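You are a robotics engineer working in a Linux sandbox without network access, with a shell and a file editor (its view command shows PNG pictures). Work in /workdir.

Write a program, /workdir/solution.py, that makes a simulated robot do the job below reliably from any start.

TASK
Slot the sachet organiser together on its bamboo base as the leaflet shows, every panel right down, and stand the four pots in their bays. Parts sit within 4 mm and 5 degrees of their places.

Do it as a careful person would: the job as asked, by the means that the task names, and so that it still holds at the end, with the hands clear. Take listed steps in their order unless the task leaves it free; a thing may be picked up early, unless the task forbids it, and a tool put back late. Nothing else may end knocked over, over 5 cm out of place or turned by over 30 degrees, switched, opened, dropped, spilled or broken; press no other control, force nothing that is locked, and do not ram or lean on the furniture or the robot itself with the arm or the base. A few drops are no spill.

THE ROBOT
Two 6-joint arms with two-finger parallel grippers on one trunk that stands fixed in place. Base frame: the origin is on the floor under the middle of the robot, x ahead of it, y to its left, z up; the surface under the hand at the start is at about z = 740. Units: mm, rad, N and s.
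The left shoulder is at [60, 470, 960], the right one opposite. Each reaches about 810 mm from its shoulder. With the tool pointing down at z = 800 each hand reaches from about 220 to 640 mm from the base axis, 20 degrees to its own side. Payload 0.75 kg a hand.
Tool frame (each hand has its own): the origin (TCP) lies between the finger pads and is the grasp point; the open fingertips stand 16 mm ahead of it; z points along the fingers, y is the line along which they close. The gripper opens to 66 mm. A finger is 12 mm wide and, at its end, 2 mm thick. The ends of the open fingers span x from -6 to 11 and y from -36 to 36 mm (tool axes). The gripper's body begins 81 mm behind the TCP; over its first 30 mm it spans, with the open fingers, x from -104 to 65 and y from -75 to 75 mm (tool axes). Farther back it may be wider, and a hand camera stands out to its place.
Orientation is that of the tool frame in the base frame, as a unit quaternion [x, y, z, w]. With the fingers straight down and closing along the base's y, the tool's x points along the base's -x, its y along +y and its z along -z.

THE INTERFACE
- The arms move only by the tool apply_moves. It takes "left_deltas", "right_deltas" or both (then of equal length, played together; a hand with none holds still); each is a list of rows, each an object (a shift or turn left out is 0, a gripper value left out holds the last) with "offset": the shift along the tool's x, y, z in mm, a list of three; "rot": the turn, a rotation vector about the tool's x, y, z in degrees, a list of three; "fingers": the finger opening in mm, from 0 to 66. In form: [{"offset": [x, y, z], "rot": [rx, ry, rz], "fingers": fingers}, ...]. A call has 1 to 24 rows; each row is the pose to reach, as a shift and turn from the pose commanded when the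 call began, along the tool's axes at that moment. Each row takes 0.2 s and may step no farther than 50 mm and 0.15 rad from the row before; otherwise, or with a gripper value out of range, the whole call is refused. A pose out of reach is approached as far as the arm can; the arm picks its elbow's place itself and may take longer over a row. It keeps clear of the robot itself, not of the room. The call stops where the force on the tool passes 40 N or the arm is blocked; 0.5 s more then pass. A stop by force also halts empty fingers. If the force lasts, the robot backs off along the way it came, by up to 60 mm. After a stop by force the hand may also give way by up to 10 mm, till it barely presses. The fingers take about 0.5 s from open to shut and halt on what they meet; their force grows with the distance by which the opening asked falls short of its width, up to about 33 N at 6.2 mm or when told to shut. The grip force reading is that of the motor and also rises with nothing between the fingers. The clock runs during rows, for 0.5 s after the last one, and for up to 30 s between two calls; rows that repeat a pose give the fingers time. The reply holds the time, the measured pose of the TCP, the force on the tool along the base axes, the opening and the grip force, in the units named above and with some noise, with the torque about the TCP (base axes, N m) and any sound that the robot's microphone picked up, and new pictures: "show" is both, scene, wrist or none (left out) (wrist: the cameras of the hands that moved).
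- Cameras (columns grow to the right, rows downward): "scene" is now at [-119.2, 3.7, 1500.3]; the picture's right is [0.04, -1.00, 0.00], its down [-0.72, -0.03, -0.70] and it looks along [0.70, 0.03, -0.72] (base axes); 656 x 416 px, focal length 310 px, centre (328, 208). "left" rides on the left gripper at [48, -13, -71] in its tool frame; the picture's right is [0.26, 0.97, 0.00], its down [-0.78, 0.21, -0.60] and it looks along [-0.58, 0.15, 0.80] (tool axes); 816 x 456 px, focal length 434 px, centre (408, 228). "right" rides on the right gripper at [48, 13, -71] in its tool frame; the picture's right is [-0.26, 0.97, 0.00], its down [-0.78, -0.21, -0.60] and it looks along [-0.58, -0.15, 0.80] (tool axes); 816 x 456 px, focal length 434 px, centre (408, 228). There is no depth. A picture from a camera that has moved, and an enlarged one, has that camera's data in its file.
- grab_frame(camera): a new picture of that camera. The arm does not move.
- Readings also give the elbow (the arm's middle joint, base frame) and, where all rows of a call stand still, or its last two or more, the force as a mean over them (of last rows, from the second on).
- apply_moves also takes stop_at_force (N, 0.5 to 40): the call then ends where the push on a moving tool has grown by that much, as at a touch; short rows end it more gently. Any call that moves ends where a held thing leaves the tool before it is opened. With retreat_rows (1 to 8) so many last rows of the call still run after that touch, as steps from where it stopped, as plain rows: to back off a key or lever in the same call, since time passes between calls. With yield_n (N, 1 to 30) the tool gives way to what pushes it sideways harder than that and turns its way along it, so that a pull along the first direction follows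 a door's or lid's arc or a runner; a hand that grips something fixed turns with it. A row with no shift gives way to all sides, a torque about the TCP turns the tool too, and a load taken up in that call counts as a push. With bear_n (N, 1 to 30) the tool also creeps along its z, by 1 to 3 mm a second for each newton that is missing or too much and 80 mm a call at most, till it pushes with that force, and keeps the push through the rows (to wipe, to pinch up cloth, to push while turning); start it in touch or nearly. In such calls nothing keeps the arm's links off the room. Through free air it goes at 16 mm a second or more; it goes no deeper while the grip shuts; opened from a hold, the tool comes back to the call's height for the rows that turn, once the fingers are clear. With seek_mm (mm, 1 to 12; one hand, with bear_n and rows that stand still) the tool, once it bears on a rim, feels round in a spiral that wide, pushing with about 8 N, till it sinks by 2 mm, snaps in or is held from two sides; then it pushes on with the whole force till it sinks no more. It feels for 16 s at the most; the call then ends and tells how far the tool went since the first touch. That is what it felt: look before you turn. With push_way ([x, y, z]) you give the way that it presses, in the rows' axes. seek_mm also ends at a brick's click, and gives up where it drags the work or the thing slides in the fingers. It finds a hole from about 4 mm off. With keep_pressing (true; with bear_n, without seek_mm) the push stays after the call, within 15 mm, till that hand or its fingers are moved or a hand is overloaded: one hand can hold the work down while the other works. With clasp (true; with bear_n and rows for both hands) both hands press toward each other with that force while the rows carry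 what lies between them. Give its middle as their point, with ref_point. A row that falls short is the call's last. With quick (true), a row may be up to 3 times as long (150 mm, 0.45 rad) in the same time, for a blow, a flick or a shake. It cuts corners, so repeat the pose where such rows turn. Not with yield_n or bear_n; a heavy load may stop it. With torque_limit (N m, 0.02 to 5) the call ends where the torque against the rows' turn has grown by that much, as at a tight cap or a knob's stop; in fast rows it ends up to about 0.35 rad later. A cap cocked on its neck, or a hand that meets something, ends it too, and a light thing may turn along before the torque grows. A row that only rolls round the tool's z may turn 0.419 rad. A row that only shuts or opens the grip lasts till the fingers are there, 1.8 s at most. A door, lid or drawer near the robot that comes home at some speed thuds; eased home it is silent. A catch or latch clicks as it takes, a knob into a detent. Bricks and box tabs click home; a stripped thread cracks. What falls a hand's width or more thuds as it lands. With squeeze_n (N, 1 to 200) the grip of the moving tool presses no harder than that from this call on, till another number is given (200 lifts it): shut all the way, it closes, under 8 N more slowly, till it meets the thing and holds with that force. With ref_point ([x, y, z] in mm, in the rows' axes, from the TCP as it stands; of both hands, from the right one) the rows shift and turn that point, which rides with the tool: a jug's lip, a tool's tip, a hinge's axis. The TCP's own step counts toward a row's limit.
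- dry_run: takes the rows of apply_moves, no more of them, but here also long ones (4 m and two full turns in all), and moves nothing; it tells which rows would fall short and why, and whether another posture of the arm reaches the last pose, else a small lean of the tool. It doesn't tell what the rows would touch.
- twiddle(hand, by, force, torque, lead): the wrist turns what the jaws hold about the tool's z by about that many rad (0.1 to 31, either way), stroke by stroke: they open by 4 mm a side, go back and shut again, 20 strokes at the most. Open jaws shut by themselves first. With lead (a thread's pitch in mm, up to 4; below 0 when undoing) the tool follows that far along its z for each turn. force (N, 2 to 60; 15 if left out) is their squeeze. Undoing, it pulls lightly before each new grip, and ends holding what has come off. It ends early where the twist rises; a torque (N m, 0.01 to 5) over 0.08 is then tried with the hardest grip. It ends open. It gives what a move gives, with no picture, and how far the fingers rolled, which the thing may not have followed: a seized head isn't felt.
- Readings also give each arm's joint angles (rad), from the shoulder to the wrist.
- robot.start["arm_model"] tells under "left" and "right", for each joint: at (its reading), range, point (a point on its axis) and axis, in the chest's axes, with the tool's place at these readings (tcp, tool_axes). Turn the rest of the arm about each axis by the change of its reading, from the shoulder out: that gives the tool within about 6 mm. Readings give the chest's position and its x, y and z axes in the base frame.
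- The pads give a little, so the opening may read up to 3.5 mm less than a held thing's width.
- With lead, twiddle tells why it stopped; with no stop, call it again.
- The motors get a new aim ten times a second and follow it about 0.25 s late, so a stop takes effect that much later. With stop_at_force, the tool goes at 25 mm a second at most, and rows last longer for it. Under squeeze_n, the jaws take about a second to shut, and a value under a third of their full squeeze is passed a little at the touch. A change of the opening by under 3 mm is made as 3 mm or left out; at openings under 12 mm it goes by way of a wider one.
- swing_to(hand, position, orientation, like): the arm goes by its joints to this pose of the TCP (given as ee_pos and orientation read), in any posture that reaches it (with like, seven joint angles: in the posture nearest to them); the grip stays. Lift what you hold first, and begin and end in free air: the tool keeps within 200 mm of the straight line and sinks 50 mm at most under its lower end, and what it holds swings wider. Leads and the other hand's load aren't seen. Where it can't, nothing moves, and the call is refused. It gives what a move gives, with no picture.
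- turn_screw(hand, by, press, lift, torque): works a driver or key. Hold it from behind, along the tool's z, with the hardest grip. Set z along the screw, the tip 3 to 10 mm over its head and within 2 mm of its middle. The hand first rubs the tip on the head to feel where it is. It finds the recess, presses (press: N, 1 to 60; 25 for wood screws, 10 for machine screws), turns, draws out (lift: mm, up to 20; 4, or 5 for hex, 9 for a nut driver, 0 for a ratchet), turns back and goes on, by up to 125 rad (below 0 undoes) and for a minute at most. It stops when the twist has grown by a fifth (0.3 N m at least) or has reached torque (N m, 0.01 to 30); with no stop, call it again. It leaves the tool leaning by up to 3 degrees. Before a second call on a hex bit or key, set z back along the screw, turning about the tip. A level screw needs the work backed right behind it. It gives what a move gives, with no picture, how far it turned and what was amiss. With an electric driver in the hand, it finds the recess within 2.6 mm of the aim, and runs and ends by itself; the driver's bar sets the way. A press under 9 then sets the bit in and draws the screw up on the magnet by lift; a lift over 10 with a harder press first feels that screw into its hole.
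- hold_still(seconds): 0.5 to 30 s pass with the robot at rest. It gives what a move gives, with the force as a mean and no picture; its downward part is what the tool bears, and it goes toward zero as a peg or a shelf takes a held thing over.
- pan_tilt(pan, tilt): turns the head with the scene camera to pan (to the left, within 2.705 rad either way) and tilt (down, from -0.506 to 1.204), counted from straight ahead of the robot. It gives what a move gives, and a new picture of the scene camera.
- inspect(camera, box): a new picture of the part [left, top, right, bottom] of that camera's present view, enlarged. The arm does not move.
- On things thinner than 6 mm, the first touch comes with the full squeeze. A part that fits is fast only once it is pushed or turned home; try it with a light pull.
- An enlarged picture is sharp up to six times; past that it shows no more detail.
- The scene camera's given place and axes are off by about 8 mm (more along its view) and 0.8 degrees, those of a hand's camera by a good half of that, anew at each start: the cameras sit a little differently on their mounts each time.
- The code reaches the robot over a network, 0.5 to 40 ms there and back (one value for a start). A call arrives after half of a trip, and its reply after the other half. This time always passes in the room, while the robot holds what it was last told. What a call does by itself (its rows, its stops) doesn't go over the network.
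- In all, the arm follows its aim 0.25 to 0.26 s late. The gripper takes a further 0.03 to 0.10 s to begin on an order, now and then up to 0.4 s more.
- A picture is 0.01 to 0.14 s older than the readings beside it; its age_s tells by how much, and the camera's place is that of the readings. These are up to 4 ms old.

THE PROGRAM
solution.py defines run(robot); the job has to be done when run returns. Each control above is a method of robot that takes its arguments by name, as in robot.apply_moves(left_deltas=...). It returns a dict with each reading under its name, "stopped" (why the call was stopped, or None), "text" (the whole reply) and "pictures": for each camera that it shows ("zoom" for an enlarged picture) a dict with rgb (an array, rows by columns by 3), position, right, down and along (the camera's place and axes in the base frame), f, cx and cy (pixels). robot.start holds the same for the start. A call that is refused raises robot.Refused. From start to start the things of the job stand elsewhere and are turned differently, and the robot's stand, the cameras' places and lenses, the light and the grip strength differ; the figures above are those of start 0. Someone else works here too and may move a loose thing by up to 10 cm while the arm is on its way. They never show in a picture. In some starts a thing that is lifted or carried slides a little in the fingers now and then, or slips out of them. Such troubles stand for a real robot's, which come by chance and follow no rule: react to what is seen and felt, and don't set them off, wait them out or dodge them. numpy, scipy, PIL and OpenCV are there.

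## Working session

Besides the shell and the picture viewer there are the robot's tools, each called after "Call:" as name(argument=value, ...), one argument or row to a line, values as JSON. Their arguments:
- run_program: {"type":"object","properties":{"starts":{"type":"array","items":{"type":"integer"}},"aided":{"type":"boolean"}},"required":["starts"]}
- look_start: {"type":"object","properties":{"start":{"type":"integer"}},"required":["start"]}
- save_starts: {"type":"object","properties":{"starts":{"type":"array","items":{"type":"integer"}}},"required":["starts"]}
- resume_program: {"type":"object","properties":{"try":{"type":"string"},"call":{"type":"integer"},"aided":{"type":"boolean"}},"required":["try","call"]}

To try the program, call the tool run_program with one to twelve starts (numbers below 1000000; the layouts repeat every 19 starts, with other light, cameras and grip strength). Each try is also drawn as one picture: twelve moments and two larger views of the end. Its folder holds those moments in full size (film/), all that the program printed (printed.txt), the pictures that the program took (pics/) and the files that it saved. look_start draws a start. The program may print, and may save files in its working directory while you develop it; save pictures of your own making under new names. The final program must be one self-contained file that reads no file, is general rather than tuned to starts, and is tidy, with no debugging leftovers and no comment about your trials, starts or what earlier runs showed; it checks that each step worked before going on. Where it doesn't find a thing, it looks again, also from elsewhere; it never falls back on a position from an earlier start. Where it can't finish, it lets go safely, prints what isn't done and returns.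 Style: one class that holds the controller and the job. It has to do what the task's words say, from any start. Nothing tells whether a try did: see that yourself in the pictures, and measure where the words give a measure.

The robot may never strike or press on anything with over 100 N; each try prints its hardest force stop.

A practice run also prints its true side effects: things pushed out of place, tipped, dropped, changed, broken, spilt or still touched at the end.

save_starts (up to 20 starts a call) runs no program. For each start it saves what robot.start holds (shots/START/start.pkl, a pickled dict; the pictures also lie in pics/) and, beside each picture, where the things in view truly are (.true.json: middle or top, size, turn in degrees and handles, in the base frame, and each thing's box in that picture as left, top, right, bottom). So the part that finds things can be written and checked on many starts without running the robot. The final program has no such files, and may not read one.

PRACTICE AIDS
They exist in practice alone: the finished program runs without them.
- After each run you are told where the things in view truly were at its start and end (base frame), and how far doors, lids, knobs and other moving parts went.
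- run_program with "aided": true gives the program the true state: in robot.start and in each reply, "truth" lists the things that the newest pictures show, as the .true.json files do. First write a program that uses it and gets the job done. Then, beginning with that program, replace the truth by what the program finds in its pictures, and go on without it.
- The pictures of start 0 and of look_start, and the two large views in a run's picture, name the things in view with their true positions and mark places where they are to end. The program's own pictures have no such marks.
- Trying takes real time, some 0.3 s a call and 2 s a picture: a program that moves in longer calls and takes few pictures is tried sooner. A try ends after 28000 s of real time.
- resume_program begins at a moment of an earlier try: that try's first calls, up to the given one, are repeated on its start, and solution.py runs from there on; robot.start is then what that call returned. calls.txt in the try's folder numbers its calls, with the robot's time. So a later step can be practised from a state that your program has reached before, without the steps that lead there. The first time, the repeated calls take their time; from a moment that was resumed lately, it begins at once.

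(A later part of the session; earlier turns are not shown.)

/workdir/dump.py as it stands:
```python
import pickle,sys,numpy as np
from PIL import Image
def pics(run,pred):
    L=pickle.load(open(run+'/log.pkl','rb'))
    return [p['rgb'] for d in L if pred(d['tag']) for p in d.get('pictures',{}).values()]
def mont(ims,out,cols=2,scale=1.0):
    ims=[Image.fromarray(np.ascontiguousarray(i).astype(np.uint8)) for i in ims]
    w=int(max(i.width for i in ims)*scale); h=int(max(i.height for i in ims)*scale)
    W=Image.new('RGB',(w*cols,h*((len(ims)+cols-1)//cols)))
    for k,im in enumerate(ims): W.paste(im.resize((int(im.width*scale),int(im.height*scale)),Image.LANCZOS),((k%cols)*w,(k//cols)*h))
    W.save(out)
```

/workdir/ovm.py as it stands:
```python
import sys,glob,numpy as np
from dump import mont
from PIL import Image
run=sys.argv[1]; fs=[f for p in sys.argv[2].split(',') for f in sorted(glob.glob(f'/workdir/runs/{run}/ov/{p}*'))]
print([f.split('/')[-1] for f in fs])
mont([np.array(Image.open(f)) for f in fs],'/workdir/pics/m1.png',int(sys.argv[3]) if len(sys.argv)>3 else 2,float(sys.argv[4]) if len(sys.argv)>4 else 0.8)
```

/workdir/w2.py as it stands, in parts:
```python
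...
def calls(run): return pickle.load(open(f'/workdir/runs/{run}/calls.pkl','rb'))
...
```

Call:
run_program(
  starts=[56,57,61,62,64,71,72,73],
  aided=true,
)

```text
start 56: the program ran to its end; ended at 1675 s after 1009 calls; force stops 0; side effects: sc wall front on the floor; picture: runs/024_start56/film.png
truly, at the start (base frame, mm): organiser base middle [484.0, 131.0, 749.0], turned -89.0 degrees; organiser divider middle [518.0, 490.0, 800.0], turned -114.0 degrees; organiser divider middle [503.0, 455.0, 800.0], turned -114.0 degrees; organiser divider middle [487.0, 421.0, 800.0], turned -114.0 degrees; organiser divider middle [472.0, 386.0, 800.0], turned -114.0 degrees; organiser divider middle [457.0, 351.0, 800.0], turned -114.0 degrees; notched organiser wall middle [406.0, -136.0, 767.0], turned 2.0 degrees; low organiser wall middle [409.0, -216.0, 778.0], turned 2.0 degrees; tall organiser wall middle [407.0, -176.0, 790.0], turned 2.0 degrees; yellow sugar pot middle [549.0, -350.0, 799.0], turned -97.0 degrees; green tea pot middle [345.0, 200.0, 799.0], turned -6.0 degrees; blue coffee pot middle [446.0, -345.0, 799.0], turned 140.0 degrees; red straw pot middle [307.0, -4.0, 799.0], turned -72.0 degrees; wall holder middle [407.0, -176.0, 748.0], turned -88.0 degrees; divider holder middle [487.0, 421.0, 749.0], turned -114.0 degrees; leaflet middle [761.0, 187.0, 873.0], turned -87.0 degrees
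truly, at the end (base frame, mm): organiser base middle [324.0, 74.0, 749.0], turned -95.0 degrees; organiser divider middle [314.0, -50.0, 800.0], turned -95.0 degrees; organiser divider middle [319.0, 12.0, 800.0], turned -95.0 degrees; organiser divider middle [324.0, 74.0, 800.0], turned -95.0 degrees; organiser divider middle [329.0, 136.0, 800.0], turned -95.0 degrees; organiser divider middle [334.0, 198.0, 800.0], turned -95.0 degrees; low organiser wall middle [324.0, 74.0, 792.0], turned 85.0 degrees; tall organiser wall middle [385.0, 69.0, 804.0], turned 85.0 degrees; yellow sugar pot middle [327.0, 494.0, 799.0], turned 5.0 degrees; green tea pot middle [292.0, 350.0, 799.0], turned -36.0 degrees; blue coffee pot middle [446.0, -345.0, 799.0], turned 140.0 degrees; red straw pot middle [314.0, -345.0, 799.0], turned -153.0 degrees; divider holder middle [487.0, 421.0, 749.0], turned -114.0 degrees
Mishap: injected drop.
Mishap: the left arm was stopped: stopped in row 23 (left hand): the held thing left the tool; the commanded pose is now the measured one.
Mishap: injected drop.
Mishap: no hand can get hold of the notched wall.
Mishap: the notched wall is not to be found.
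Mishap: the notched wall is not to be found.
Mishap: the notched wall is not to be found.
Mishap: no hand can get hold of the notched wall.
Mishap: the notched wall is not to be found.
Mishap: the notched wall is not to be found.
Mishap: the notched wall is not to be found.
Mishap: no hand can get hold of the notched wall.
Mishap: the notched wall is not to be found.
Mishap: the notched wall is not to be found.
Mishap: the notched wall is not to be found.
Mishap: no hand can get hold of the notched wall.
Mishap: the notched wall is not to be found.
Mishap: the notched wall is not to be found.
Mishap: the notched wall is not to be found.
Mishap: the notched wall is not to be found.
Mishap: the notched wall is not to be found.
Mishap: no hand can get hold of the notched wall.
Mishap: the notched wall is not to be found.
Mishap: the notched wall is not to be found.
Not in place: notched wall, yellow pot, green pot, blue pot, red pot.

start 57: the program ran to its end; ended at 1070 s after 690 calls; force stops 0; side effects: none; picture: runs/024_start57/film.png
truly, at the start (base frame, mm): organiser base middle [453.0, 147.0, 749.0], turned -83.0 degrees; organiser divider middle [482.0, 497.0, 800.0], turned -86.0 degrees; organiser divider middle [485.0, 459.0, 800.0], turned -86.0 degrees; organiser divider middle [487.0, 421.0, 800.0], turned -86.0 degrees; organiser divider middle [490.0, 383.0, 800.0], turned -86.0 degrees; organiser divider middle [492.0, 346.0, 800.0], turned -86.0 degrees; notched organiser wall middle [435.0, -105.0, 767.0], turned 0.0 degrees; low organiser wall middle [435.0, -185.0, 778.0], turned 0.0 degrees; tall organiser wall middle [435.0, -145.0, 790.0], turned 0.0 degrees; yellow sugar pot middle [476.0, -358.0, 799.0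], turned 63.0 degrees; green tea pot middle [301.0, 203.0, 799.0], turned -95.0 degrees; blue coffee pot middle [369.0, -274.0, 799.0], turned 91.0 degrees; red straw pot middle [298.0, -32.0, 799.0], turned -16.0 degrees; wall holder middle [435.0, -145.0, 748.0], turned -90.0 degrees; divider holder middle [487.0, 421.0, 749.0], turned -86.0 degrees; leaflet middle [727.0, 16.0, 873.0], turned -93.0 degrees
truly, at the end (base frame, mm): organiser base middle [333.0, 96.0, 749.0], turned -90.0 degrees; organiser divider middle [331.0, -28.0, 800.0], turned -90.0 degrees; organiser divider middle [332.0, 34.0, 800.0], turned -90.0 degrees; organiser divider middle [332.0, 96.0, 800.0], turned -90.0 degrees; organiser divider middle [333.0, 158.0, 800.0], turned -90.0 degrees; organiser divider middle [333.0, 220.0, 800.0], turned -90.0 degrees; notched organiser wall middle [270.0, 96.0, 781.0], turned 90.0 degrees; low organiser wall middle [332.0, 96.0, 792.0], turned 90.0 degrees; tall organiser wall middle [394.0, 96.0, 804.0], turned 90.0 degrees; yellow sugar pot middle [364.0, 190.0, 817.0], turned 180.0 degrees; green tea pot middle [365.0, 128.0, 817.0], turned 180.0 degrees; blue coffee pot middle [364.0, 66.0, 817.0], turned 180.0 degrees; red straw pot middle [363.0, 3.0, 817.0], turned 90.0 degrees; divider holder middle [487.0, 421.0, 749.0], turned -86.0 degrees
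Mishap: injected drop.
Mishap: injected drop.
Mishap: injected drop.
The organiser is together and the pots stand in their bays.

start 61: the program ran to its end; ended at 1253 s after 768 calls; force stops 0; side effects: none; picture: runs/024_start61/film.png
truly, at the start (base frame, mm): organiser base middle [492.0, 23.0, 749.0], turned -59.0 degrees; organiser divider middle [439.0, 399.0, 800.0], turned -106.0 degrees; organiser divider middle [428.0, 363.0, 800.0], turned -106.0 degrees; organiser divider middle [418.0, 326.0, 800.0], turned -106.0 degrees; organiser divider middle [407.0, 290.0, 800.0], turned -106.0 degrees; organiser divider middle [396.0, 254.0, 800.0], turned -106.0 degrees; notched organiser wall middle [434.0, -225.0, 767.0], turned -3.0 degrees; low organiser wall middle [429.0, -305.0, 778.0], turned -3.0 degrees; tall organiser wall middle [431.0, -265.0, 790.0], turned -3.0 degrees; yellow sugar pot middle [599.0, -410.0, 799.0], turned 174.0 degrees; green tea pot middle [289.0, 14.0, 799.0], turned -36.0 degrees; blue coffee pot middle [460.0, -481.0, 799.0], turned 16.0 degrees; red straw pot middle [293.0, -120.0, 799.0], turned -162.0 degrees; wall holder middle [431.0, -265.0, 748.0], turned -93.0 degrees; divider holder middle [418.0, 326.0, 749.0], turned -106.0 degrees
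truly, at the end (base frame, mm): organiser base middle [362.0, 50.0, 749.0], turned -106.0 degrees; organiser divider middle [329.0, -69.0, 800.0], turned -106.0 degrees; organiser divider middle [345.0, -9.0, 800.0], turned -105.0 degrees; organiser divider middle [362.0, 51.0, 800.0], turned -105.0 degrees; organiser divider middle [379.0, 110.0, 800.0], turned -105.0 degrees; organiser divider middle [396.0, 170.0, 800.0], turned -106.0 degrees; notched organiser wall middle [303.0, 67.0, 781.0], turned 74.0 degrees; low organiser wall middle [362.0, 50.0, 792.0], turned 74.0 degrees; tall organiser wall middle [422.0, 34.0, 804.0], turned 74.0 degrees; yellow sugar pot middle [418.0, 133.0, 817.0], turned 164.0 degrees; green tea pot middle [400.0, 73.0, 817.0], turned -105.0 degrees; blue coffee pot middle [384.0, 12.0, 817.0], turned 74.0 degrees; red straw pot middle [366.0, -47.0, 817.0], turned 165.0 degrees
Mishap: injected drop.
Mishap: the left hand did not get hold of the divider.
Mishap: the left arm was stopped: stopped in row 6 (left hand): the arm was blocked; the commanded pose is now the measured one.
Mishap: the right arm was stopped: row 1 steps farther than a row can; nothing moved.
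Mishap: injected drop.
Mishap: no hand can get hold of the low wall.
Mishap: no hand can get hold of the low wall.
Mishap: injected drop.
The organiser is together and the pots stand in their bays.

start 62: the program ran to its end; ended at 1104 s after 704 calls; force stops 0; side effects: sc pot was dropped, not set down; sc divider was dropped, not set down; sc wall middle was dropped, not set down; picture: runs/024_start62/film.png
truly, at the start (base frame, mm): organiser base middle [440.0, 86.0, 749.0], turned -86.0 degrees; organiser divider middle [556.0, 454.0, 800.0], turned -115.0 degrees; organiser divider middle [539.0, 420.0, 800.0], turned -115.0 degrees; organiser divider middle [523.0, 385.0, 800.0], turned -115.0 degrees; organiser divider middle [507.0, 351.0, 800.0], turned -115.0 degrees; organiser divider middle [490.0, 317.0, 800.0], turned -115.0 degrees; notched organiser wall middle [405.0, -109.0, 767.0], turned 0.0 degrees; low organiser wall middle [405.0, -189.0, 778.0], turned 0.0 degrees; tall organiser wall middle [405.0, -149.0, 790.0], turned 0.0 degrees; yellow sugar pot middle [600.0, -328.0, 799.0], turned 75.0 degrees; green tea pot middle [351.0, 284.0, 799.0], turned 180.0 degrees; blue coffee pot middle [444.0, -312.0, 799.0], turned 10.0 degrees; red straw pot middle [293.0, 20.0, 799.0], turned 156.0 degrees; wall holder middle [405.0, -149.0, 748.0], turned -90.0 degrees; divider holder middle [523.0, 385.0, 749.0], turned -115.0 degrees
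truly, at the end (base frame, mm): organiser base middle [329.0, 97.0, 749.0], turned -90.0 degrees; organiser divider middle [328.0, -27.0, 800.0], turned -91.0 degrees; organiser divider middle [329.0, 35.0, 800.0], turned -91.0 degrees; organiser divider middle [329.0, 97.0, 800.0], turned -90.0 degrees; organiser divider middle [329.0, 159.0, 800.0], turned -90.0 degrees; organiser divider middle [330.0, 221.0, 800.0], turned -90.0 degrees; notched organiser wall middle [267.0, 97.0, 781.0], turned 90.0 degrees; low organiser wall middle [329.0, 97.0, 792.0], turned 90.0 degrees; tall organiser wall middle [391.0, 96.0, 804.0], turned 90.0 degrees; yellow sugar pot middle [361.0, 190.0, 817.0], turned 89.0 degrees; green tea pot middle [361.0, 127.0, 817.0], turned 89.0 degrees; blue coffee pot middle [359.0, 65.0, 817.0], turned 179.0 degrees; red straw pot middle [358.0, 2.0, 817.0], turned 89.0 degrees
Mishap: injected drop.
Mishap: the base is not seen where it should be.
Mishap: injected drop.
Mishap: injected drop.
The organiser is together and the pots stand in their bays.

start 64: the program ran to its end; ended at 1070 s after 674 calls; force stops 0; side effects: none; picture: runs/024_start64/film.png
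truly, at the start (base frame, mm): organiser base middle [534.0, 176.0, 749.0], turned -84.0 degrees; organiser divider middle [515.0, 539.0, 800.0], turned -94.0 degrees; organiser divider middle [512.0, 501.0, 800.0], turned -94.0 degrees; organiser divider middle [510.0, 463.0, 800.0], turned -94.0 degrees; organiser divider middle [507.0, 425.0, 800.0], turned -94.0 degrees; organiser divider middle [505.0, 388.0, 800.0], turned -94.0 degrees; notched organiser wall middle [552.0, -37.0, 767.0], turned 0.0 degrees; low organiser wall middle [553.0, -117.0, 778.0], turned 0.0 degrees; tall organiser wall middle [552.0, -77.0, 790.0], turned 0.0 degrees; yellow sugar pot middle [640.0, -234.0, 799.0], turned -156.0 degrees; green tea pot middle [363.0, 265.0, 799.0], turned -63.0 degrees; blue coffee pot middle [464.0, -226.0, 799.0], turned -90.0 degrees; red straw pot middle [366.0, 170.0, 799.0], turned -42.0 degrees; wall holder middle [552.0, -77.0, 748.0], turned -90.0 degrees; divider holder middle [510.0, 463.0, 749.0], turned -94.0 degrees
truly, at the end (base frame, mm): organiser base middle [384.0, 156.0, 749.0], turned -91.0 degrees; organiser divider middle [381.0, 32.0, 800.0], turned -91.0 degrees; organiser divider middle [382.0, 94.0, 800.0], turned -91.0 degrees; organiser divider middle [384.0, 156.0, 800.0], turned -91.0 degrees; organiser divider middle [386.0, 218.0, 800.0], turned -91.0 degrees; organiser divider middle [387.0, 280.0, 800.0], turned -91.0 degrees; notched organiser wall middle [322.0, 158.0, 781.0], turned -91.0 degrees; low organiser wall middle [384.0, 156.0, 793.0], turned 88.0 degrees; tall organiser wall middle [446.0, 155.0, 804.0], turned 88.0 degrees; yellow sugar pot middle [418.0, 248.0, 817.0], turned -91.0 degrees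; green tea pot middle [417.0, 185.0, 817.0], turned -91.0 degrees; blue coffee pot middle [415.0, 126.0, 817.0], turned -91.0 degrees; red straw pot middle [412.0, 61.0, 817.0], turned -92.0 degrees; divider holder middle [510.0, 463.0, 749.0], turned -94.0 degrees
Mishap: injected drop.
Mishap: injected drop.
Mishap: injected drop.
The organiser is together and the pots stand in their bays.

start 71: the program ran to its end; ended at 2568 s after 1723 calls; force stops 0; side effects: none; picture: runs/024_start71/film.png
truly, at the start (base frame, mm): organiser base middle [455.0, 150.0, 749.0], turned -90.0 degrees; organiser divider middle [440.0, 539.0, 800.0], turned -107.0 degrees; organiser divider middle [429.0, 502.0, 800.0], turned -107.0 degrees; organiser divider middle [418.0, 466.0, 800.0], turned -107.0 degrees; organiser divider middle [408.0, 429.0, 800.0], turned -107.0 degrees; organiser divider middle [397.0, 393.0, 800.0], turned -107.0 degrees; notched organiser wall middle [434.0, -70.0, 767.0], turned 3.0 degrees; low organiser wall middle [438.0, -150.0, 778.0], turned 3.0 degrees; tall organiser wall middle [436.0, -110.0, 790.0], turned 3.0 degrees; yellow sugar pot middle [560.0, -228.0, 799.0], turned 7.0 degrees; green tea pot middle [321.0, 205.0, 799.0], turned -165.0 degrees; blue coffee pot middle [463.0, -267.0, 799.0], turned -179.0 degrees; red straw pot middle [299.0, 60.0, 799.0], turned 52.0 degrees; wall holder middle [436.0, -110.0, 748.0], turned -87.0 degrees; divider holder middle [418.0, 466.0, 749.0], turned -107.0 degrees
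truly, at the end (base frame, mm): organiser base middle [326.0, 120.0, 749.0], turned -89.0 degrees; organiser divider middle [327.0, -4.0, 800.0], turned -89.0 degrees; organiser divider middle [327.0, 57.0, 800.0], turned -89.0 degrees; organiser divider middle [326.0, 119.0, 800.0], turned -89.0 degrees; organiser divider middle [325.0, 181.0, 800.0], turned -89.0 degrees; organiser divider middle [324.0, 243.0, 800.0], turned -89.0 degrees; notched organiser wall middle [433.0, -72.0, 767.0], turned 4.0 degrees; low organiser wall middle [504.0, 191.0, 775.0], turned -90.0 degrees; tall organiser wall middle [388.0, 120.0, 804.0], turned 91.0 degrees; yellow sugar pot middle [276.0, 532.0, 799.0], turned 16.0 degrees; green tea pot middle [315.0, 642.0, 799.0], turned -56.0 degrees; blue coffee pot middle [451.0, -266.0, 799.0], turned -170.0 degrees; red straw pot middle [474.0, 641.0, 799.0], turned 112.0 degrees; divider holder middle [418.0, 466.0, 749.0], turned -106.0 degrees
Mishap: the right arm was stopped: stopped in row 6 (right hand): the held thing left the tool; the commanded pose is now the measured one.
Mishap: injected drop.
Mishap: injected drop.
Mishap: the right hand does not find the groove.
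Mishap: the right hand does not find the groove.
Mishap: the right hand does not find the groove.
Mishap: the right hand does not find the groove.
Mishap: the right hand does not find the groove.
Mishap: the right hand does not find the groove.
Mishap: the right hand does not find the groove.
Mishap: the right hand does not find the groove.
Mishap: the right hand does not find the groove.
Mishap: the right hand does not find the groove.
Mishap: the low wall catches on its way down.
Mishap: the low wall catches on its way down.
Mishap: the low wall catches on its way down.
Mishap: the low wall catches on its way down.
Mishap: the low wall catches on its way down.
Mishap: the low wall catches on its way down.
Mishap: the low wall catches on its way down.
Mishap: the low wall catches on its way down.
Mishap: the low wall catches on its way down.
Mishap: the low wall catches on its way down.
Mishap: the low wall catches on its way down.
Not in place: low wall, notched wall, yellow pot, green pot, blue pot, red pot.

start 72: the program ran to its end; ended at 3097 s after 1620 calls; force stops 0; side effects: none; picture: runs/024_start72/film.png
truly, at the start (base frame, mm): organiser base middle [555.0, 50.0, 749.0], turned -90.0 degrees; organiser divider middle [612.0, 404.0, 800.0], turned -107.0 degrees; organiser divider middle [601.0, 368.0, 800.0], turned -107.0 degrees; organiser divider middle [590.0, 331.0, 800.0], turned -107.0 degrees; organiser divider middle [578.0, 295.0, 800.0], turned -107.0 degrees; organiser divider middle [567.0, 259.0, 800.0], turned -107.0 degrees; notched organiser wall middle [521.0, -156.0, 767.0], turned 4.0 degrees; low organiser wall middle [526.0, -236.0, 778.0], turned 4.0 degrees; tall organiser wall middle [524.0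, -196.0, 790.0], turned 4.0 degrees; yellow sugar pot middle [642.0, -399.0, 799.0], turned 104.0 degrees; green tea pot middle [409.0, 136.0, 799.0], turned -88.0 degrees; blue coffee pot middle [497.0, -405.0, 799.0], turned 169.0 degrees; red straw pot middle [416.0, 45.0, 799.0], turned 121.0 degrees; wall holder middle [524.0, -196.0, 748.0], turned -86.0 degrees
truly, at the end (base frame, mm): organiser base middle [431.0, 57.0, 749.0], turned -94.0 degrees; organiser divider middle [423.0, -66.0, 800.0], turned -93.0 degrees; organiser divider middle [427.0, -5.0, 800.0], turned -93.0 degrees; organiser divider middle [431.0, 57.0, 800.0], turned -93.0 degrees; organiser divider middle [435.0, 119.0, 800.0], turned -94.0 degrees; organiser divider middle [439.0, 181.0, 800.0], turned -94.0 degrees; notched organiser wall middle [369.0, 61.0, 781.0], turned 86.0 degrees; low organiser wall middle [427.0, -4.0, 793.0], turned 86.0 degrees; tall organiser wall middle [489.0, -8.0, 804.0], turned 86.0 degrees; green tea pot middle [463.0, 87.0, 817.0], turned -93.0 degrees; blue coffee pot middle [461.0, 26.0, 817.0], turned -93.0 degrees; red straw pot middle [456.0, -36.0, 817.0], turned -93.0 degrees
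Mishap: the left arm was stopped: stopped in row 6 (left hand): the held thing left the tool; the commanded pose is now the measured one.
Mishap: injected drop.
Mishap: injected drop.
Mishap: no hand can get hold of the yellow pot.
Mishap: injected drop.
Mishap: the right arm was stopped: stopped in row 5 (right hand): the held thing left the tool; the commanded pose is now the measured one.
Mishap: the yellow pot is not to be found.
Mishap: the yellow pot is not to be found.
Mishap: the yellow pot is not to be found.
Mishap: the yellow pot is not to be found.
Mishap: the yellow pot is not to be found.
Mishap: no hand can get hold of the yellow pot.
Mishap: the yellow pot is not to be found.
Mishap: the yellow pot is not to be found.
Mishap: the yellow pot is not to be found.
Mishap: the tall wall is not to be found.
Mishap: the tall wall is not to be found.
Mishap: no hand can get hold of the tall wall.
Mishap: the tall wall is not to be found.
Mishap: the tall wall is not to be found.
Mishap: the tall wall is not to be found.
Mishap: the tall wall is not seen where it should be.
Mishap: no hand can get hold of the tall wall.
Mishap: no hand can get hold of the tall wall.
Not in place: tall wall, yellow pot.

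start 73: the program ran to its end; ended at 1088 s after 723 calls; force stops 0; side effects: none; picture: runs/024_start73/film.png
truly, at the start (base frame, mm): organiser base middle [487.0, 125.0, 749.0], turned -99.0 degrees; organiser divider middle [459.0, 510.0, 800.0], turned -88.0 degrees; organiser divider middle [460.0, 472.0, 800.0], turned -88.0 degrees; organiser divider middle [462.0, 434.0, 800.0], turned -88.0 degrees; organiser divider middle [463.0, 396.0, 800.0], turned -88.0 degrees; organiser divider middle [464.0, 358.0, 800.0], turned -88.0 degrees; notched organiser wall middle [491.0, -96.0, 767.0], turned -4.0 degrees; low organiser wall middle [486.0, -176.0, 778.0], turned -4.0 degrees; tall organiser wall middle [489.0, -136.0, 790.0], turned -4.0 degrees; yellow sugar pot middle [460.0, -300.0, 799.0], turned 114.0 degrees; green tea pot middle [319.0, 274.0, 799.0], turned 127.0 degrees; blue coffee pot middle [327.0, -292.0, 799.0], turned -8.0 degrees; red straw pot middle [304.0, 121.0, 799.0], turned -49.0 degrees; wall holder middle [489.0, -136.0, 748.0], turned -94.0 degrees; divider holder middle [462.0, 434.0, 749.0], turned -88.0 degrees; leaflet middle [750.0, 173.0, 873.0], turned -83.0 degrees
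truly, at the end (base frame, mm): organiser base middle [330.0, 106.0, 749.0], turned -90.0 degrees; organiser divider middle [329.0, 44.0, 800.0], turned -90.0 degrees; organiser divider middle [329.0, 107.0, 800.0], turned -90.0 degrees; organiser divider middle [330.0, 168.0, 800.0], turned -90.0 degrees; organiser divider middle [329.0, -18.0, 800.0], turned -90.0 degrees; organiser divider middle [330.0, 230.0, 800.0], turned -90.0 degrees; notched organiser wall middle [268.0, 107.0, 781.0], turned 90.0 degrees; low organiser wall middle [329.0, 106.0, 793.0], turned 90.0 degrees; tall organiser wall middle [392.0, 106.0, 804.0], turned 90.0 degrees; yellow sugar pot middle [363.0, 198.0, 817.0], turned 180.0 degrees; green tea pot middle [362.0, 137.0, 817.0], turned 90.0 degrees; blue coffee pot middle [361.0, 77.0, 817.0], turned 90.0 degrees; red straw pot middle [360.0, 12.0, 817.0], turned -90.0 degrees; divider holder middle [462.0, 434.0, 749.0], turned -88.0 degrees
Mishap: the divider holder is not seen where it should be.
Mishap: the divider holder is not seen where it should be.
Mishap: the divider holder is not seen where it should be.
Mishap: the left hand did not get hold of the divider.
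Mishap: injected drop.
Mishap: injected drop.
Mishap: injected drop.
The organiser is together and the pots stand in their bays.
```

```bash
cd /workdir && grep -nE "TROUBLE|DROP|RECOG|PUT|TAKE" runs/024_start72/log.txt | grep -v injected | cut -c1-170 | sed -n 1,48p
```

```text
2:[57 74s] TAKE green pot left w55 tilt 0 tips [ 0.  0. 99.] cost 1.0
6:[72 103s] TAKE red pot right w55 tilt 20 tips [ 0.  0. 99.] cost 3.1
10:[88 132s] TAKE yellow pot right w55 tilt 20 tips [ 0.  0. 99.] cost 1.8
14:[105 165s] TAKE yellow pot left w55 tilt 10 tips [ 0.  0. 99.] cost 1.6
17:[114 181s] TROUBLE Trouble('the left arm was stopped: stopped in row 6 (left hand): the held thing left the tool; the commanded pose is now the measured one') at ['arr
28:[135 215s] RECOGNISE yellow pot False yellow_pot 0.00/10 model [ 82.9 -82.2 806.6] tilt 20 truth yellow sugar pot [154.0, 118.0, 73.0] yaw 90.0 tilt 90
30:[147 241s] RECOGNISE yellow pot False yellow_pot 0.18/78 no truth
31:[148 241s] TAKE base left w57 tilt 0 tips [-93. -40.   5.] cost 3.9
37:[166 278s] PUT divider
39:[167 281s] TAKE divider left w4 tilt 15 tips [32.1  0.  55.5] cost 0.4
50:[193 314s] PUT divider
52:[193 314s] TAKE divider left w4 tilt 15 tips [32.1  0.  55.5] cost 0.5
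63:[218 348s] PUT divider
65:[218 348s] TAKE divider left w4 tilt 25 tips [34.8  0.  56.5] cost 1.2
76:[245 385s] PUT divider
78:[245 385s] TAKE divider left w4 tilt 25 tips [-21.2   0.   35.5] cost 3.3
89:[271 424s] PUT divider
91:[271 424s] TAKE divider left w4 tilt 35 tips [-18.8   0.   36.9] cost 7.5
94:[279 436s] DROP divider row 7 of 9 at [594.  409.2 848.4]
106:[302 472s] RECOGNISE divider True divider 0.84/310 model [621.  400.7 799.2] tilt 1 truth organiser divider [613.0, 404.0, 800.0] yaw -107.0 tilt 0
108:[313 499s] RECOGNISE yellow pot False yellow_pot 0.00/6 no truth
110:[325 526s] RECOGNISE yellow pot False yellow_pot 0.31/70 no truth
111:[326 526s] PUT divider
113:[327 536s] TAKE divider left w4 tilt 35 tips [-18.8   0.   36.9] cost 7.6
126:[361 586s] PUT tall wall
128:[362 592s] TAKE tall wall right w4 tilt 30 tips [-76.   0.  67.] cost 7.0
129:[362 592s] TROUBLE model moved wall holder [ 43.7 -37.8]
144:[412 652s] PUT low wall
146:[412 652s] TAKE low wall right w4 tilt 20 tips [-76.   0.  44.] cost 5.0
161:[461 719s] PUT notched wall
163:[461 719s] TAKE notched wall right w4 tilt 20 tips [-14.   0.  21.] cost 2.1
166:[473 738s] DROP notched wall row 4 of 31 at [ 571.5 -157.5  915.9]
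178:[498 776s] RECOGNISE notched wall True notched_wall 0.88/427 model [ 532.5 -164.9  776.1] tilt 18 truth notched organiser wall [528.0, -163.0, 776.0] yaw 3.0 tilt 17
180:[509 805s] RECOGNISE yellow pot True yellow_pot 0.83/47 no truth
181:[509 805s] PUT notched wall
183:[510 815s] TAKE notched wall right w4 tilt 27 tips [-14.   0.  21.] cost 2.1
198:[550 862s] PUT yellow pot
201:[550 862s] TROUBLE Trouble('no hand can get hold of the yellow pot') at ['put_in', 'put_in', 'put_in', 'fetch']
211:[571 902s] RECOGNISE yellow pot False yellow_pot 0.38/121 no truth
213:[583 929s] RECOGNISE yellow pot False yellow_pot 0.11/64 no truth
214:[584 929s] PUT blue pot
216:[585 940s] TAKE blue pot right w55 tilt 50 tips [ 0.  0. 99.] cost 6.8
219:[594 954s] DROP blue pot row 1 of 33 at [ 504.2 -394.   909.8]
230:[616 993s] RECOGNISE yellow pot False yellow_pot 0.24/110 no truth
232:[628 1019s] RECOGNISE yellow pot False yellow_pot 0.35/116 no truth
234:[640 1044s] RECOGNISE blue pot True blue_pot 0.88/253 model [ 497.9 -409.3  799.1] tilt 0 truth blue coffee pot [495.0, -405.0, 799.0] yaw 169.0 tilt 0
235:[640 1044s] PUT blue pot
237:[641 1054s] TAKE blue pot right w55 tilt 50 tips [ 0.  0. 99.] cost 6.8
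```

```bash
cd /workdir && sed -n 126,160p runs/024_start72/log.txt | cut -c1-190; ls runs/024_start72/ov | grep -E "^03[67]"| tr '\n' ' '; python3 ovm.py 024_start72 0366,0367,0376,0377 3 0.6
```

```text
[361 586s] PUT tall wall
[361 586s] checkpoint put7
[362 592s] TAKE tall wall right w4 tilt 30 tips [-76.   0.  67.] cost 7.0
[362 592s] TROUBLE model moved wall holder [ 43.7 -37.8]
[366 597s] look-WIDE wall h [-40.2  19.8   0.    0.    0.   13.2] r 0.5/2.4 | 0.60/187 0.64/132 min 0.60
[374 609s] grip right tall wall 3.2 33.2
[380 618s] look base [-0.3  0.   0.   0.   0.   0.9] tall w [-1.2 -1.3  0.4 -4.3  0.8 -4.6] l 0.7/1.8 r 1.6/1.8 | 0.81/392 0.59/538 min 0.59
[380 618s]   sight tall wall 106.9 [ -0.3  -3.4 105.7  -3.5   5.   -3.2] [[-8.5, -6.5, -1.9]]
[389 629s]   settle 8 [ 1.8 -0.4  2.6  1.8 -0.8  1.6]
[393 632s] look base [-0.  -0.2  0.   0.   0.  -0.7] tall w [ 0.6  0.1 -0.7 -0.4 -2.   3.4] l 0.4/1.1 r 0.8/0.5 | 0.83/425 0.56/516 min 0.56
[393 632s]   sight tall wall 78.9 [ 0.3 -2.8 78.8  2.4  0.2  4.6] [[0.4, 1.6, 1.5]]
[398 640s]   settle 4 [ 0.4 -0.   0.1  0.4 -0.6 -0.3]
[402 642s] look base [-0.2  0.3  0.   0.   0.   0.9] tall w [-0.3  0.5  0.2  0.7 -2.5  2.6] l 0.6/1.6 r 0.4/1.0 | 0.78/493 0.56/406 min 0.56
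[402 642s]   sight tall wall 32.1 [-1.6 -0.4 32.1  0.3 -0.4  3.1] [[2.3, 1.7, 0.9]]
[406 646s] look base [-0.2  0.5  0.   0.   0.   2.1] tall w [-1.2  0.7  0.4  2.7  0.3  1.6] l 1.1/2.4 r 0.6/2.3 | 0.68/493 0.56/335 min 0.56
[406 646s]   sight tall wall 0.2 [-1.2 -0.2 -0.1  1.8 -1.3  3.3] [[-0.3, -1.4, 5.8]]
[412 652s] look base [ 0.3 -0.3  0.   0.   0.  -0.3] tall w [-0.8 -0.5 -0.1 -5.7  2.5 -2.4] l 0.9/2.2 r 0.4/2.5 | 0.74/490 0.65/389 min 0.65
[412 652s]   sight tall wall 0.0 [-2.  -0.6 -0.3 -3.9  1.2  0.9] []
[412 652s] PUT low wall
[412 652s] checkpoint put8
[412 652s] TAKE low wall right w4 tilt 20 tips [-76.   0.  44.] cost 5.0
[416 659s] look wall h [0.1 0.1 0.  0.  0.  0.4] r 0.6/3.0 | 0.43/212 0.64/176 min 0.43
[422 667s] grip right low wall 3.1 33.2
[428 676s] look-WIDE base [ 0.1 -0.   0.   0.   0.  -0.2] low wa [ 2.5 -0.6  2.  -0.4  1.3 -3.7] l 0.2/1.8 r 1.0/3.2 | 0.81/694 0.42/518 min 0.42
[428 676s]   sight low wall 84.7 [ 1.8 -2.9 84.1  4.1  2.4 -0.5] [[1.5, 0.9, 1.4]]
[437 691s]   settle 8 [ 1.  -1.2  0.3  1.  -0.5 -0.5]
[441 694s] look-WIDE base [-0.  -0.3  0.   0.   0.   0.2] low wa [-0.2 -0.7 -0.5 -1.   8.9 -5.7] l 0.7/1.3 r 1.0/1.8 | 0.83/726 0.49/502 min 0.49
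[441 694s]   sight low wall 58.6 [-0.7 -3.1 55.9 -1.9 11.5 -6. ] [[-0.2, 0.2, 0.4]]
[447 704s]   settle 5 [-0.7 -0.6 -1.4 -0.7 -0.2 -1. ]
[451 706s] look-WIDE base [-0.3  0.2  0.   0.   0.   0.2] low wa [ 1.7  0.3  0.9 -1.4 -9.7  3.7] l 0.8/1.5 r 0.6/5.5 | 0.79/697 0.48/413 min 0.48
[451 706s]   sight low wall 24.1 [ 1.5 -0.4 22.7  4.5 -5.6  1.3] [[-1.2, 0.8, 2.4]]
[455 711s] look-WIDE base [-0.2  0.4  0.   0.   0.   0.9] low wa [-11.6   0.1  -0.5  -1.5   0.6   3.2] l 0.6/1.1 r 1.2/4.1 | 0.80/744 0.46/338 min 0.46
[455 711s]   sight low wall 1.5 [-8.9  0.6  0.6  0.1 -3.6  5.5] [[-2.0, -2.2, 10.0]]
[461 719s] look base [ 0.2 -0.5  0.   0.   0.  -2.2] low wa [ 1.5 -1.7 -0.9 -5.7  5.1 -4.7] l 0.5/1.6 r 0.9/4.1 | 0.81/723 0.55/435 min 0.55
[461 719s]   sight low wall 0.1 [-7.4 -1.1 -0.3 -5.7  1.5  0.7] []
0361_268_look_left.jpg 0361_268_look_right.jpg 0361_268_look_scene.jpg 0366_269_look_right.jpg 0366_269_look_scene.jpg 0366_270_look_right.jpg 0366_270_look_scene.jpg ['0366_269_look_right.jpg', '0366_269_look_scene.jpg', '0366_270_look_right.jpg', '0366_270_look_scene.jpg']
```

View /workdir/pics/m1.png

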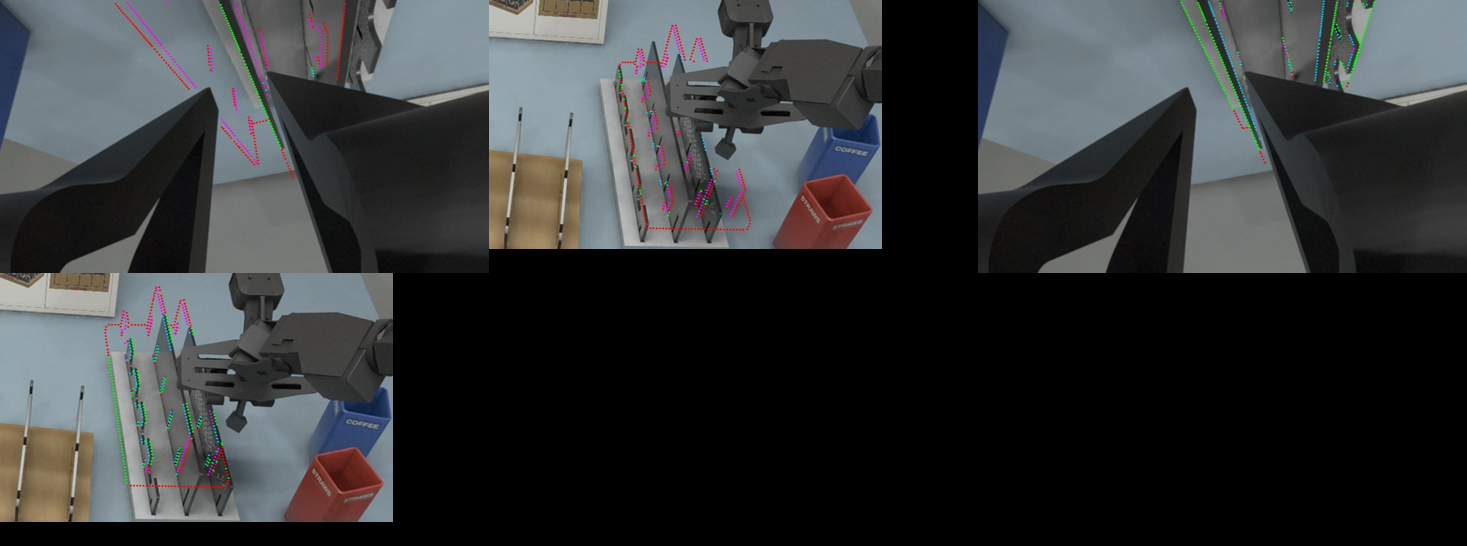

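```bash
cd /workdir && grep -E "TROUBLE|DROP|RECOG|TAKE|SWING|look" runs/024_start73/log.txt | grep -B1 -A22 "model moved" | cut -c1-150 | head -40; echo; grep -E "TROUBLE|DROP|RECOG|TAKE|SWING|grip" runs/024_start71/log.txt | grep -v injected | cut -c1-150 | sed -n '/DROP low/,$p' | grep -v "grip right low wall 60\|grip right low wall 59" | awk '!s[substr($0,index($0,"]"))]++' | head -40
```

```text
[165 263s] TAKE divider left w4 tilt 15 tips [32.1  0.  55.5] cost 0.4
[165 263s] TROUBLE model moved divider holder [-16.2  26.4]
[169 268s] look-WIDE divide [ -9.8  15.2   0.    0.    0.  -42.1] l 0.8/2.9 | 0.48/127 0.86/214 min 0.00
[178 283s] look base [ 0.   0.   0.   0.   0.  -0.2] divide [ 0.6 -0.1 -0.4 -0.8  0.1  1.7] l 0.4/2.2 r 2.4/2.8 | 0.98/1155 0.77/297 min 0.77
[187 299s] look base [ 0.1  0.2  0.   0.   0.  -0.2] divide [-0.8  1.3  0.3 13.9  5.6  3.1] l 0.3/3.3 r 0.3/0.6 | 0.96/1101 0.77/240 min 0.77
[193 305s] look base [-0.  -0.2  0.   0.   0.  -0.1] divide [ -0.   -0.    0.  -15.8  -1.2  -0.7] l 0.6/3.1 r 0.2/0.1 | 0.97/1114 0.86/366 min 0.86
[193 305s] TAKE divider left w4 tilt 15 tips [32.1  0.  55.5] cost 0.4
[197 310s] look divide [ 0.1 -0.1  0.   0.   0.  -1.6] l 1.1/2.1 | 0.63/135 0.88/232 min 0.01
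[205 324s] look base [0.1 0.1 0.  0.  0.  0.1] divide [ 0.3 -0.1 -0.3 -0.5  2.6  1.4] l 0.5/2.5 r 2.7/3.0 | 0.96/1155 0.86/288 min 0.84
[230 364s] look base [0.1 0.1 0.  0.  0.  0. ] divide [-0.7  1.3  0.6 12.3  7.2 -0.7] l 0.4/1.7 r 0.2/0.4 | 0.94/1139 0.76/221 min 0.74
[236 370s] look base [-0.1 -0.2  0.   0.   0.  -0. ] divide [ -0.1   0.    0.1 -11.1  -1.4   1.1] l 0.7/3.7 r 0.3/0.3 | 0.94/1173 0.89/337 min 0.85
[236 370s] TAKE divider left w4 tilt 15 tips [32.1  0.  55.5] cost 0.4
[240 377s] look divide [ 0.  -0.2  0.   0.   0.  -0.5] l 0.6/1.8 | 0.63/149 0.95/234 min 0.00
[248 391s] look base [ 0.  0.  0.  0.  0. -0.] divide [ 0.7 -0.   1.3 -0.1 -0.2  1.2] l 0.9/3.4 r 3.0/2.5 | 0.94/997 0.79/288 min 0.73
[256 404s] look base [0.1 0.1 0.  0.  0.  0.1] divide [-0.4  1.8  0.2 17.3  6.3  1.9] l 0.7/4.1 r 0.1/0.2 | 0.92/970 0.84/211 min 0.68
[262 410s] look base [-0.  -0.1  0.   0.   0.  -0.3] divide [ -0.3   0.2   0.3 -10.7  -2.6   2. ] l 1.2/4.4 r 0.6/0.8 | 0.90/999 0.88/330 min 0.76
[262 410s] TAKE divider left w4 tilt 20 tips [33.5  0.  56. ] cost 1.6
[266 417s] look-WIDE divide [0. 0. 0. 0. 0. 0.] l 0.0/0.0 | 0.61/139 0.00/147 min 0.00
[266 417s] TROUBLE Trouble('the divider holder is not seen where it should be') at ['put_in', 'put_in', 'put_in', 'take', 'grip', 'grip', 'approach', 
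[271 428s] look base [-0.1 -0.1  0.   0.   0.   1.1] | 0.88/504 0.88/95 min 0.68
[272 428s] look-WIDE divide [0. 0. 0. 0. 0. 0.] | 0.68/130 0.00/124 min 0.00
[277 428s] look wall h [-0.  -0.1  0.   0.   0.  -0.3] | 0.89/158 0.95/106 min 0.74
[278 428s] look yellow [ 0.  -0.1  0.   0.   0.   0. ] | 0.95/143 min 0.95
[279 428s] look green  [ 0.  -0.1  0.   0.   0.   0.2] | 0.88/126 min 0.88
```

```bash
cd /workdir && grep -E "TROUBLE|DROP|RECOG|TAKE|SWING|grip" runs/024_start71/log.txt | grep -v injected | cut -c1-150 | sed -n '/DROP/,$p' | grep -v "grip right .* \(60\|59\)" | grep -v "TAKE divider\|grip left divider" | awk '!s[substr($0,index($0,"]"))]++' | head -34
```

```text
[323 518s] DROP divider row 6 of 36 at [486.9 505.6 983.1]
[347 554s] RECOGNISE divider True divider 0.84/292 model [432.5 484.5 757.7] tilt 91 truth organiser divider [426.0, 485.0, 760.0] yaw -122.0 tilt 90
[361 586s] SWING 3.1 [  0.2  -0.7  -1.6 -31.1  -1.1  -3.4]
[370 601s] grip right divider 2.9 33.0
[397 646s] TAKE tall wall right w4 tilt 35 tips [-14.   0.  67.] cost 6.2
[403 656s] grip right tall wall 3.2 32.9
[404 658s] DROP tall wall row 6 of 35 at [ 424.6 -112.1 1007.5]
[428 698s] RECOGNISE tall wall True tall_wall 0.83/841 model [ 452.3 -137.8  792.5] tilt 37 truth tall organiser wall [445.0, -137.0, 793.0] yaw 3.0 t
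[439 727s] RECOGNISE low wall True low_wall 0.77/253 model [ 452.3 -159.6  794.1] tilt 171 truth low organiser wall [439.0, -153.0, 779.0] yaw 3.0 til
[439 727s] TAKE tall wall right w57 tilt 29 tips [-93.   7.  36.] cost 15.5
[466 793s] TROUBLE Trouble('the right hand does not find the groove') at ['put_in', 'put_in', 'put_in', 'fetch', 'take', 'grip', 'grip', 'feel_for_gro
[479 804s] TAKE tall wall right w57 tilt 30 tips [-93.   7.  36.] cost 18.7
[525 884s] TAKE tall wall right w57 tilt 30 tips [-93.   7.  36.] cost 21.6
[571 967s] TAKE tall wall right w57 tilt 30 tips [-93.   7.  36.] cost 24.6
[604 1036s] TROUBLE Trouble('the right hand does not find the groove') at ['put_in', 'put_in', 'put_in', 'fetch', 'take', 'grip', 'grip', 'feel_for_gr
[617 1047s] TAKE tall wall right w57 tilt 30 tips [-93.   7.  36.] cost 27.6
[669 1134s] TAKE tall wall right w57 tilt 30 tips [-93.   7.  36.] cost 30.6
[720 1218s] TAKE tall wall right w57 tilt 30 tips [-93.   7.  36.] cost 33.6
[771 1304s] TAKE tall wall right w57 tilt 30 tips [-93.   7.  36.] cost 36.5
[813 1377s] TAKE tall wall right w57 tilt 30 tips [-93.   7.  36.] cost 39.5
[868 1471s] TAKE tall wall right w57 tilt 30 tips [-93.   7.  36.] cost 42.5
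[923 1567s] TAKE tall wall right w4 tilt 37 tips [-93.5   0.   82.5] cost 42.4
[935 1600s] SWING 0.5 [ 3.  -0.2  1.1 -1.2 -3.8  3.1]
[935 1600s] TAKE tall wall left w4 tilt 26 tips [14. -0. 67.] cost 4.5
[942 1612s] grip left tall wall 3.2 33.1
[976 1663s] TAKE low wall right w4 tilt 13 tips [17.5  0.  36.5] cost 0.9
[983 1674s] grip right low wall 3.0 32.9
[988 1692s] SWING 0.0 [-0. -0.  0.  0.  0.  0.]
[988 1692s] TAKE low wall left w4 tilt 88 tips [-14.   0.  44.] cost 12.3
[995 1705s] grip left low wall 3.0 32.7
[1052 1776s] TROUBLE Trouble('the low wall catches on its way down') at ['put_in', 'put_in', 'put_in', 'lower_in', 'pass_ledge']
[1127 1870s] SWING 0.6 [-0.1  0.   0.9  3.3  1.2  4.3]
[1127 1870s] TAKE low wall right w4 tilt 43 tips [77.5  0.  50.5] cost 12.0
[1133 1880s] grip right low wall 3.0 33.6
```

```bash
cd /workdir && python3 ovm.py 024_start71 0439,0443 3 0.6; sed -n '/439 727s. TAKE/,/466 793s/p' runs/024_start71/log.txt | cut -c1-150 | head -16
```

```text
['0439_264_rec_left.jpg', '0439_264_rec_right.jpg', '0439_264_rec_scene.jpg', '0443_266_look_right.jpg', '0443_266_look_scene.jpg']
[439 727s] TAKE tall wall right w57 tilt 29 tips [-93.   7.  36.] cost 15.5
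[443 751s] look tall w [ 0.6  0.4  0.4  0.3  0.2 -0.5] r 1.7/3.5 | 0.91/357 min 0.91
[450 760s]   settle 5 [ 0.4 -0.3  0.3]
[451 763s]   peck side 0.1 z -1.7 [3.6, 10.1, 0.0]
[453 766s]   settle 1 [-0.3  0.2  0. ]
[454 769s]   peck side -0.1 z -2.1 [3.6, 10.7, -0.6]
[456 773s]   settle 1 [ 0.1 -0.2 -1. ]
[457 775s]   peck side -1.0 z -1.6 [5.3, 11.1, -0.3]
[459 779s]   settle 1 [ 0.1 -0.2 -1.2]
[460 781s]   peck side -0.0 z 0.8 [4.2, 11.5, 2.3]
[463 785s]   settle 2 [-0.3 -0.2  1.2]
[464 788s]   peck side 0.4 z 1.6 [4.6, 11.1, 2.1]
[465 790s]   settle 0 [0.4 0.1 1.6]
[466 793s]   peck side -1.2 z -1.1 [5.1, 10.0, 1.0]
```

View /workdir/pics/m1.png

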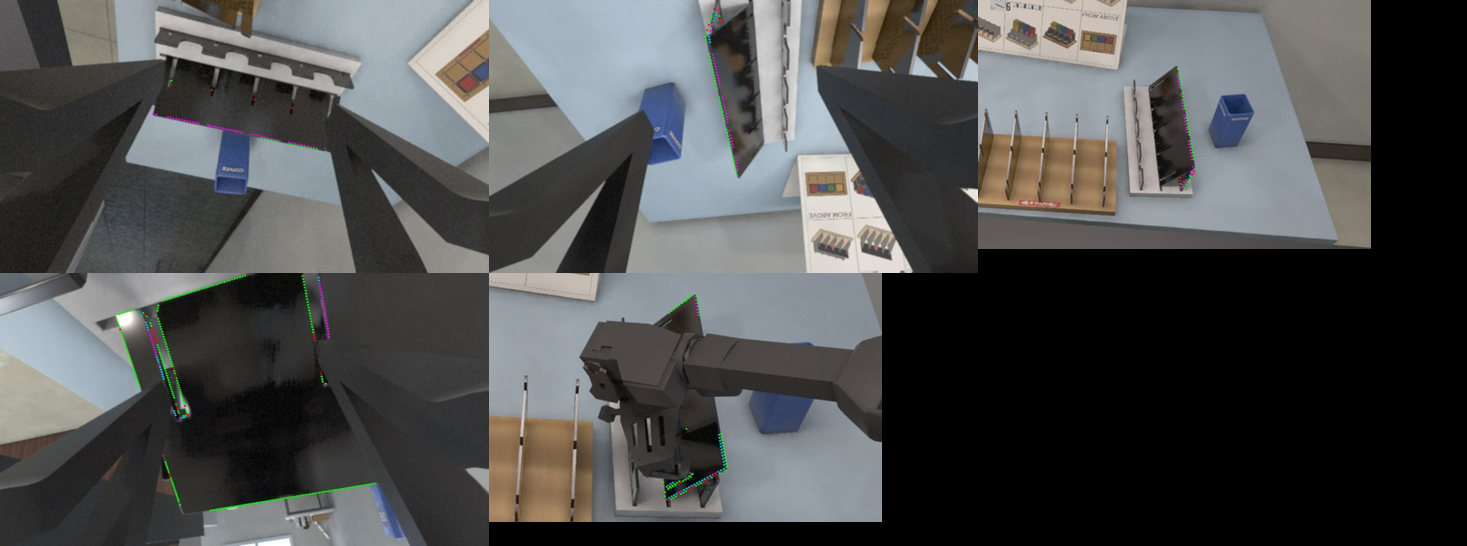

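```bash
cd /workdir && python3 - <<'E'
from w2 import *
for run,a,b,h in (('024_start72',109,116,'left'),('021_start53',110,116,'left'),('022_start58',76,80,'right'),('018_start39',76,80,'right'),('024_start71',0,0,'right'),('024_start56',0,0,'left')):
    L=calls(run); print(run)
    if not a:
        b=[n for n,k,kw,r in L if 'left the tool' in (r.get('stopped') or '') and not any('fingers' in x for x in kw.get(h+'_deltas',[]))][0]; a=b-3
    for n,k,kw,r in L:
        if a<=n<=b and h+'_ee_pos' in r: print(' ',n,k[:5],len(kw.get(h+'_deltas',[])),round(r['time_s'],1),r[h+'_ee_pos'],r[h+'_finger_gap'],r[h+'_grasp_force'],r[h+'_contact_force'],(r.get('stopped') or '')[:20],re.findall('sound.*|heard.*',r['text']) if (re:=__import__('re')) else '')
E
ls runs/024_start72/film | head -20
```

```text
024_start72
  110 apply 7 174.0 [376.9, 8.2, 852.0] 66.0 0.1 [0.8, -0.9, 2.2]  []
  111 apply 4 175.3 [376.5, 9.5, 851.5] 54.1 32.7 [-4.1, 5.8, 0.3]  []
  112 apply 9 177.6 [377.2, 9.5, 889.2] 54.1 32.0 [-0.8, -0.5, -4.2]  []
  113 apply 24 180.0 [365.4, 28.3, 1000.1] 0.0 23.5 [3.1, -2.8, 1.6] stopped in row 6 (le ['heard: thud']
  114 swing 0 180.7 [365.3, 28.7, 1000.1] 0.0 23.8 [-3.5, 5.3, -3.9]  []
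  115 apply 0 183.0 [365.4, 28.6, 1000.5] 0.0 24.2 [-1.7, 4.3, -1.8]  []
  116 apply 9 185.4 [365.8, 28.4, 1040.6] 0.0 24.0 [-6.9, 10.8, -4.9]  []
021_start53
  111 apply 7 176.4 [377.3, 12.5, 853.6] 66.1 0.1 [-0.6, -1.5, 1.9]  []
  112 apply 4 177.7 [376.9, 13.4, 853.5] 54.0 33.2 [-3.2, 5.8, -0.4]  []
  113 apply 9 180.1 [377.6, 13.4, 892.2] 54.0 32.7 [-0.8, 0.0, -4.1]  []
  114 apply 24 182.3 [368.3, 31.7, 996.1] 0.0 23.5 [0.4, 0.6, -0.4] stopped in row 6 (le ['heard: thud, thud']
  115 swing 0 183.1 [368.1, 31.9, 996.0] 0.0 24.0 [-0.4, 1.0, -0.9]  []
  116 apply 9 185.4 [368.3, 32.0, 1036.1] 0.0 23.7 [-6.6, 8.6, -5.2]  []
022_start58
  77 apply 8 115.5 [338.7, 10.5, 852.9] 65.7 0.1 [1.1, 1.4, 2.1]  []
  78 apply 4 116.9 [338.4, 10.0, 852.6] 54.2 32.8 [-1.5, -2.0, 0.1]  []
  79 apply 9 119.2 [339.8, 10.4, 886.5] 0.0 25.6 [1.2, 2.5, 0.6] stopped in row 7 (ri []
  80 swing 0 120.0 [339.6, 10.1, 886.4] 0.0 25.9 [-2.1, -3.6, -1.0]  []
018_start39
  77 apply 7 116.8 [338.7, 11.0, 851.9] 66.0 0.0 [0.1, 2.5, 2.5]  []
  78 apply 4 118.7 [338.6, 11.0, 851.5] 54.1 33.4 [0.7, 1.3, 0.6]  []
  79 apply 9 121.2 [338.7, 11.2, 885.9] 0.0 26.2 [1.3, 2.3, 1.0] stopped in row 8 (ri []
  80 swing 0 121.9 [338.5, 10.8, 885.9] 0.0 25.5 [-1.1, -2.1, -0.3]  []
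024_start71
  95 apply 7 150.9 [563.0, -228.6, 852.7] 65.9 0.1 [1.8, -0.4, 2.1]  []
  96 apply 4 152.3 [562.8, -228.6, 851.6] 54.1 32.8 [-0.1, -0.6, 0.6]  []
  97 apply 9 154.7 [563.4, -228.4, 890.4] 54.1 32.9 [1.6, 1.3, -3.9]  []
  98 apply 24 157.2 [544.8, -235.0, 996.3] 0.0 25.1 [2.8, 1.2, 1.1] stopped in row 6 (ri []
024_start56
  203 apply 8 331.0 [502.0, 368.9, 826.5] 19.7 0.1 [0.3, -0.2, 2.1]  []
  204 apply 4 332.3 [501.9, 368.7, 826.5] 3.1 27.2 [-2.3, -0.6, -0.2]  []
  205 apply 9 334.7 [502.5, 368.9, 866.0] 3.1 27.3 [-0.6, 1.0, -4.3]  []
  206 apply 24 339.9 [371.0, 133.8, 880.3] 0.0 20.8 [1.4, -1.5, 2.2] stopped in row 23 (l []
00_0s.png
01_180s.png
02_797s.png
03_1350s.png
04_1702s.png
05_1965s.png
06_2330s.png
07_2477s.png
08_2623s.png
09_2794s.png
10_3000s.png
11_3097s.png
```

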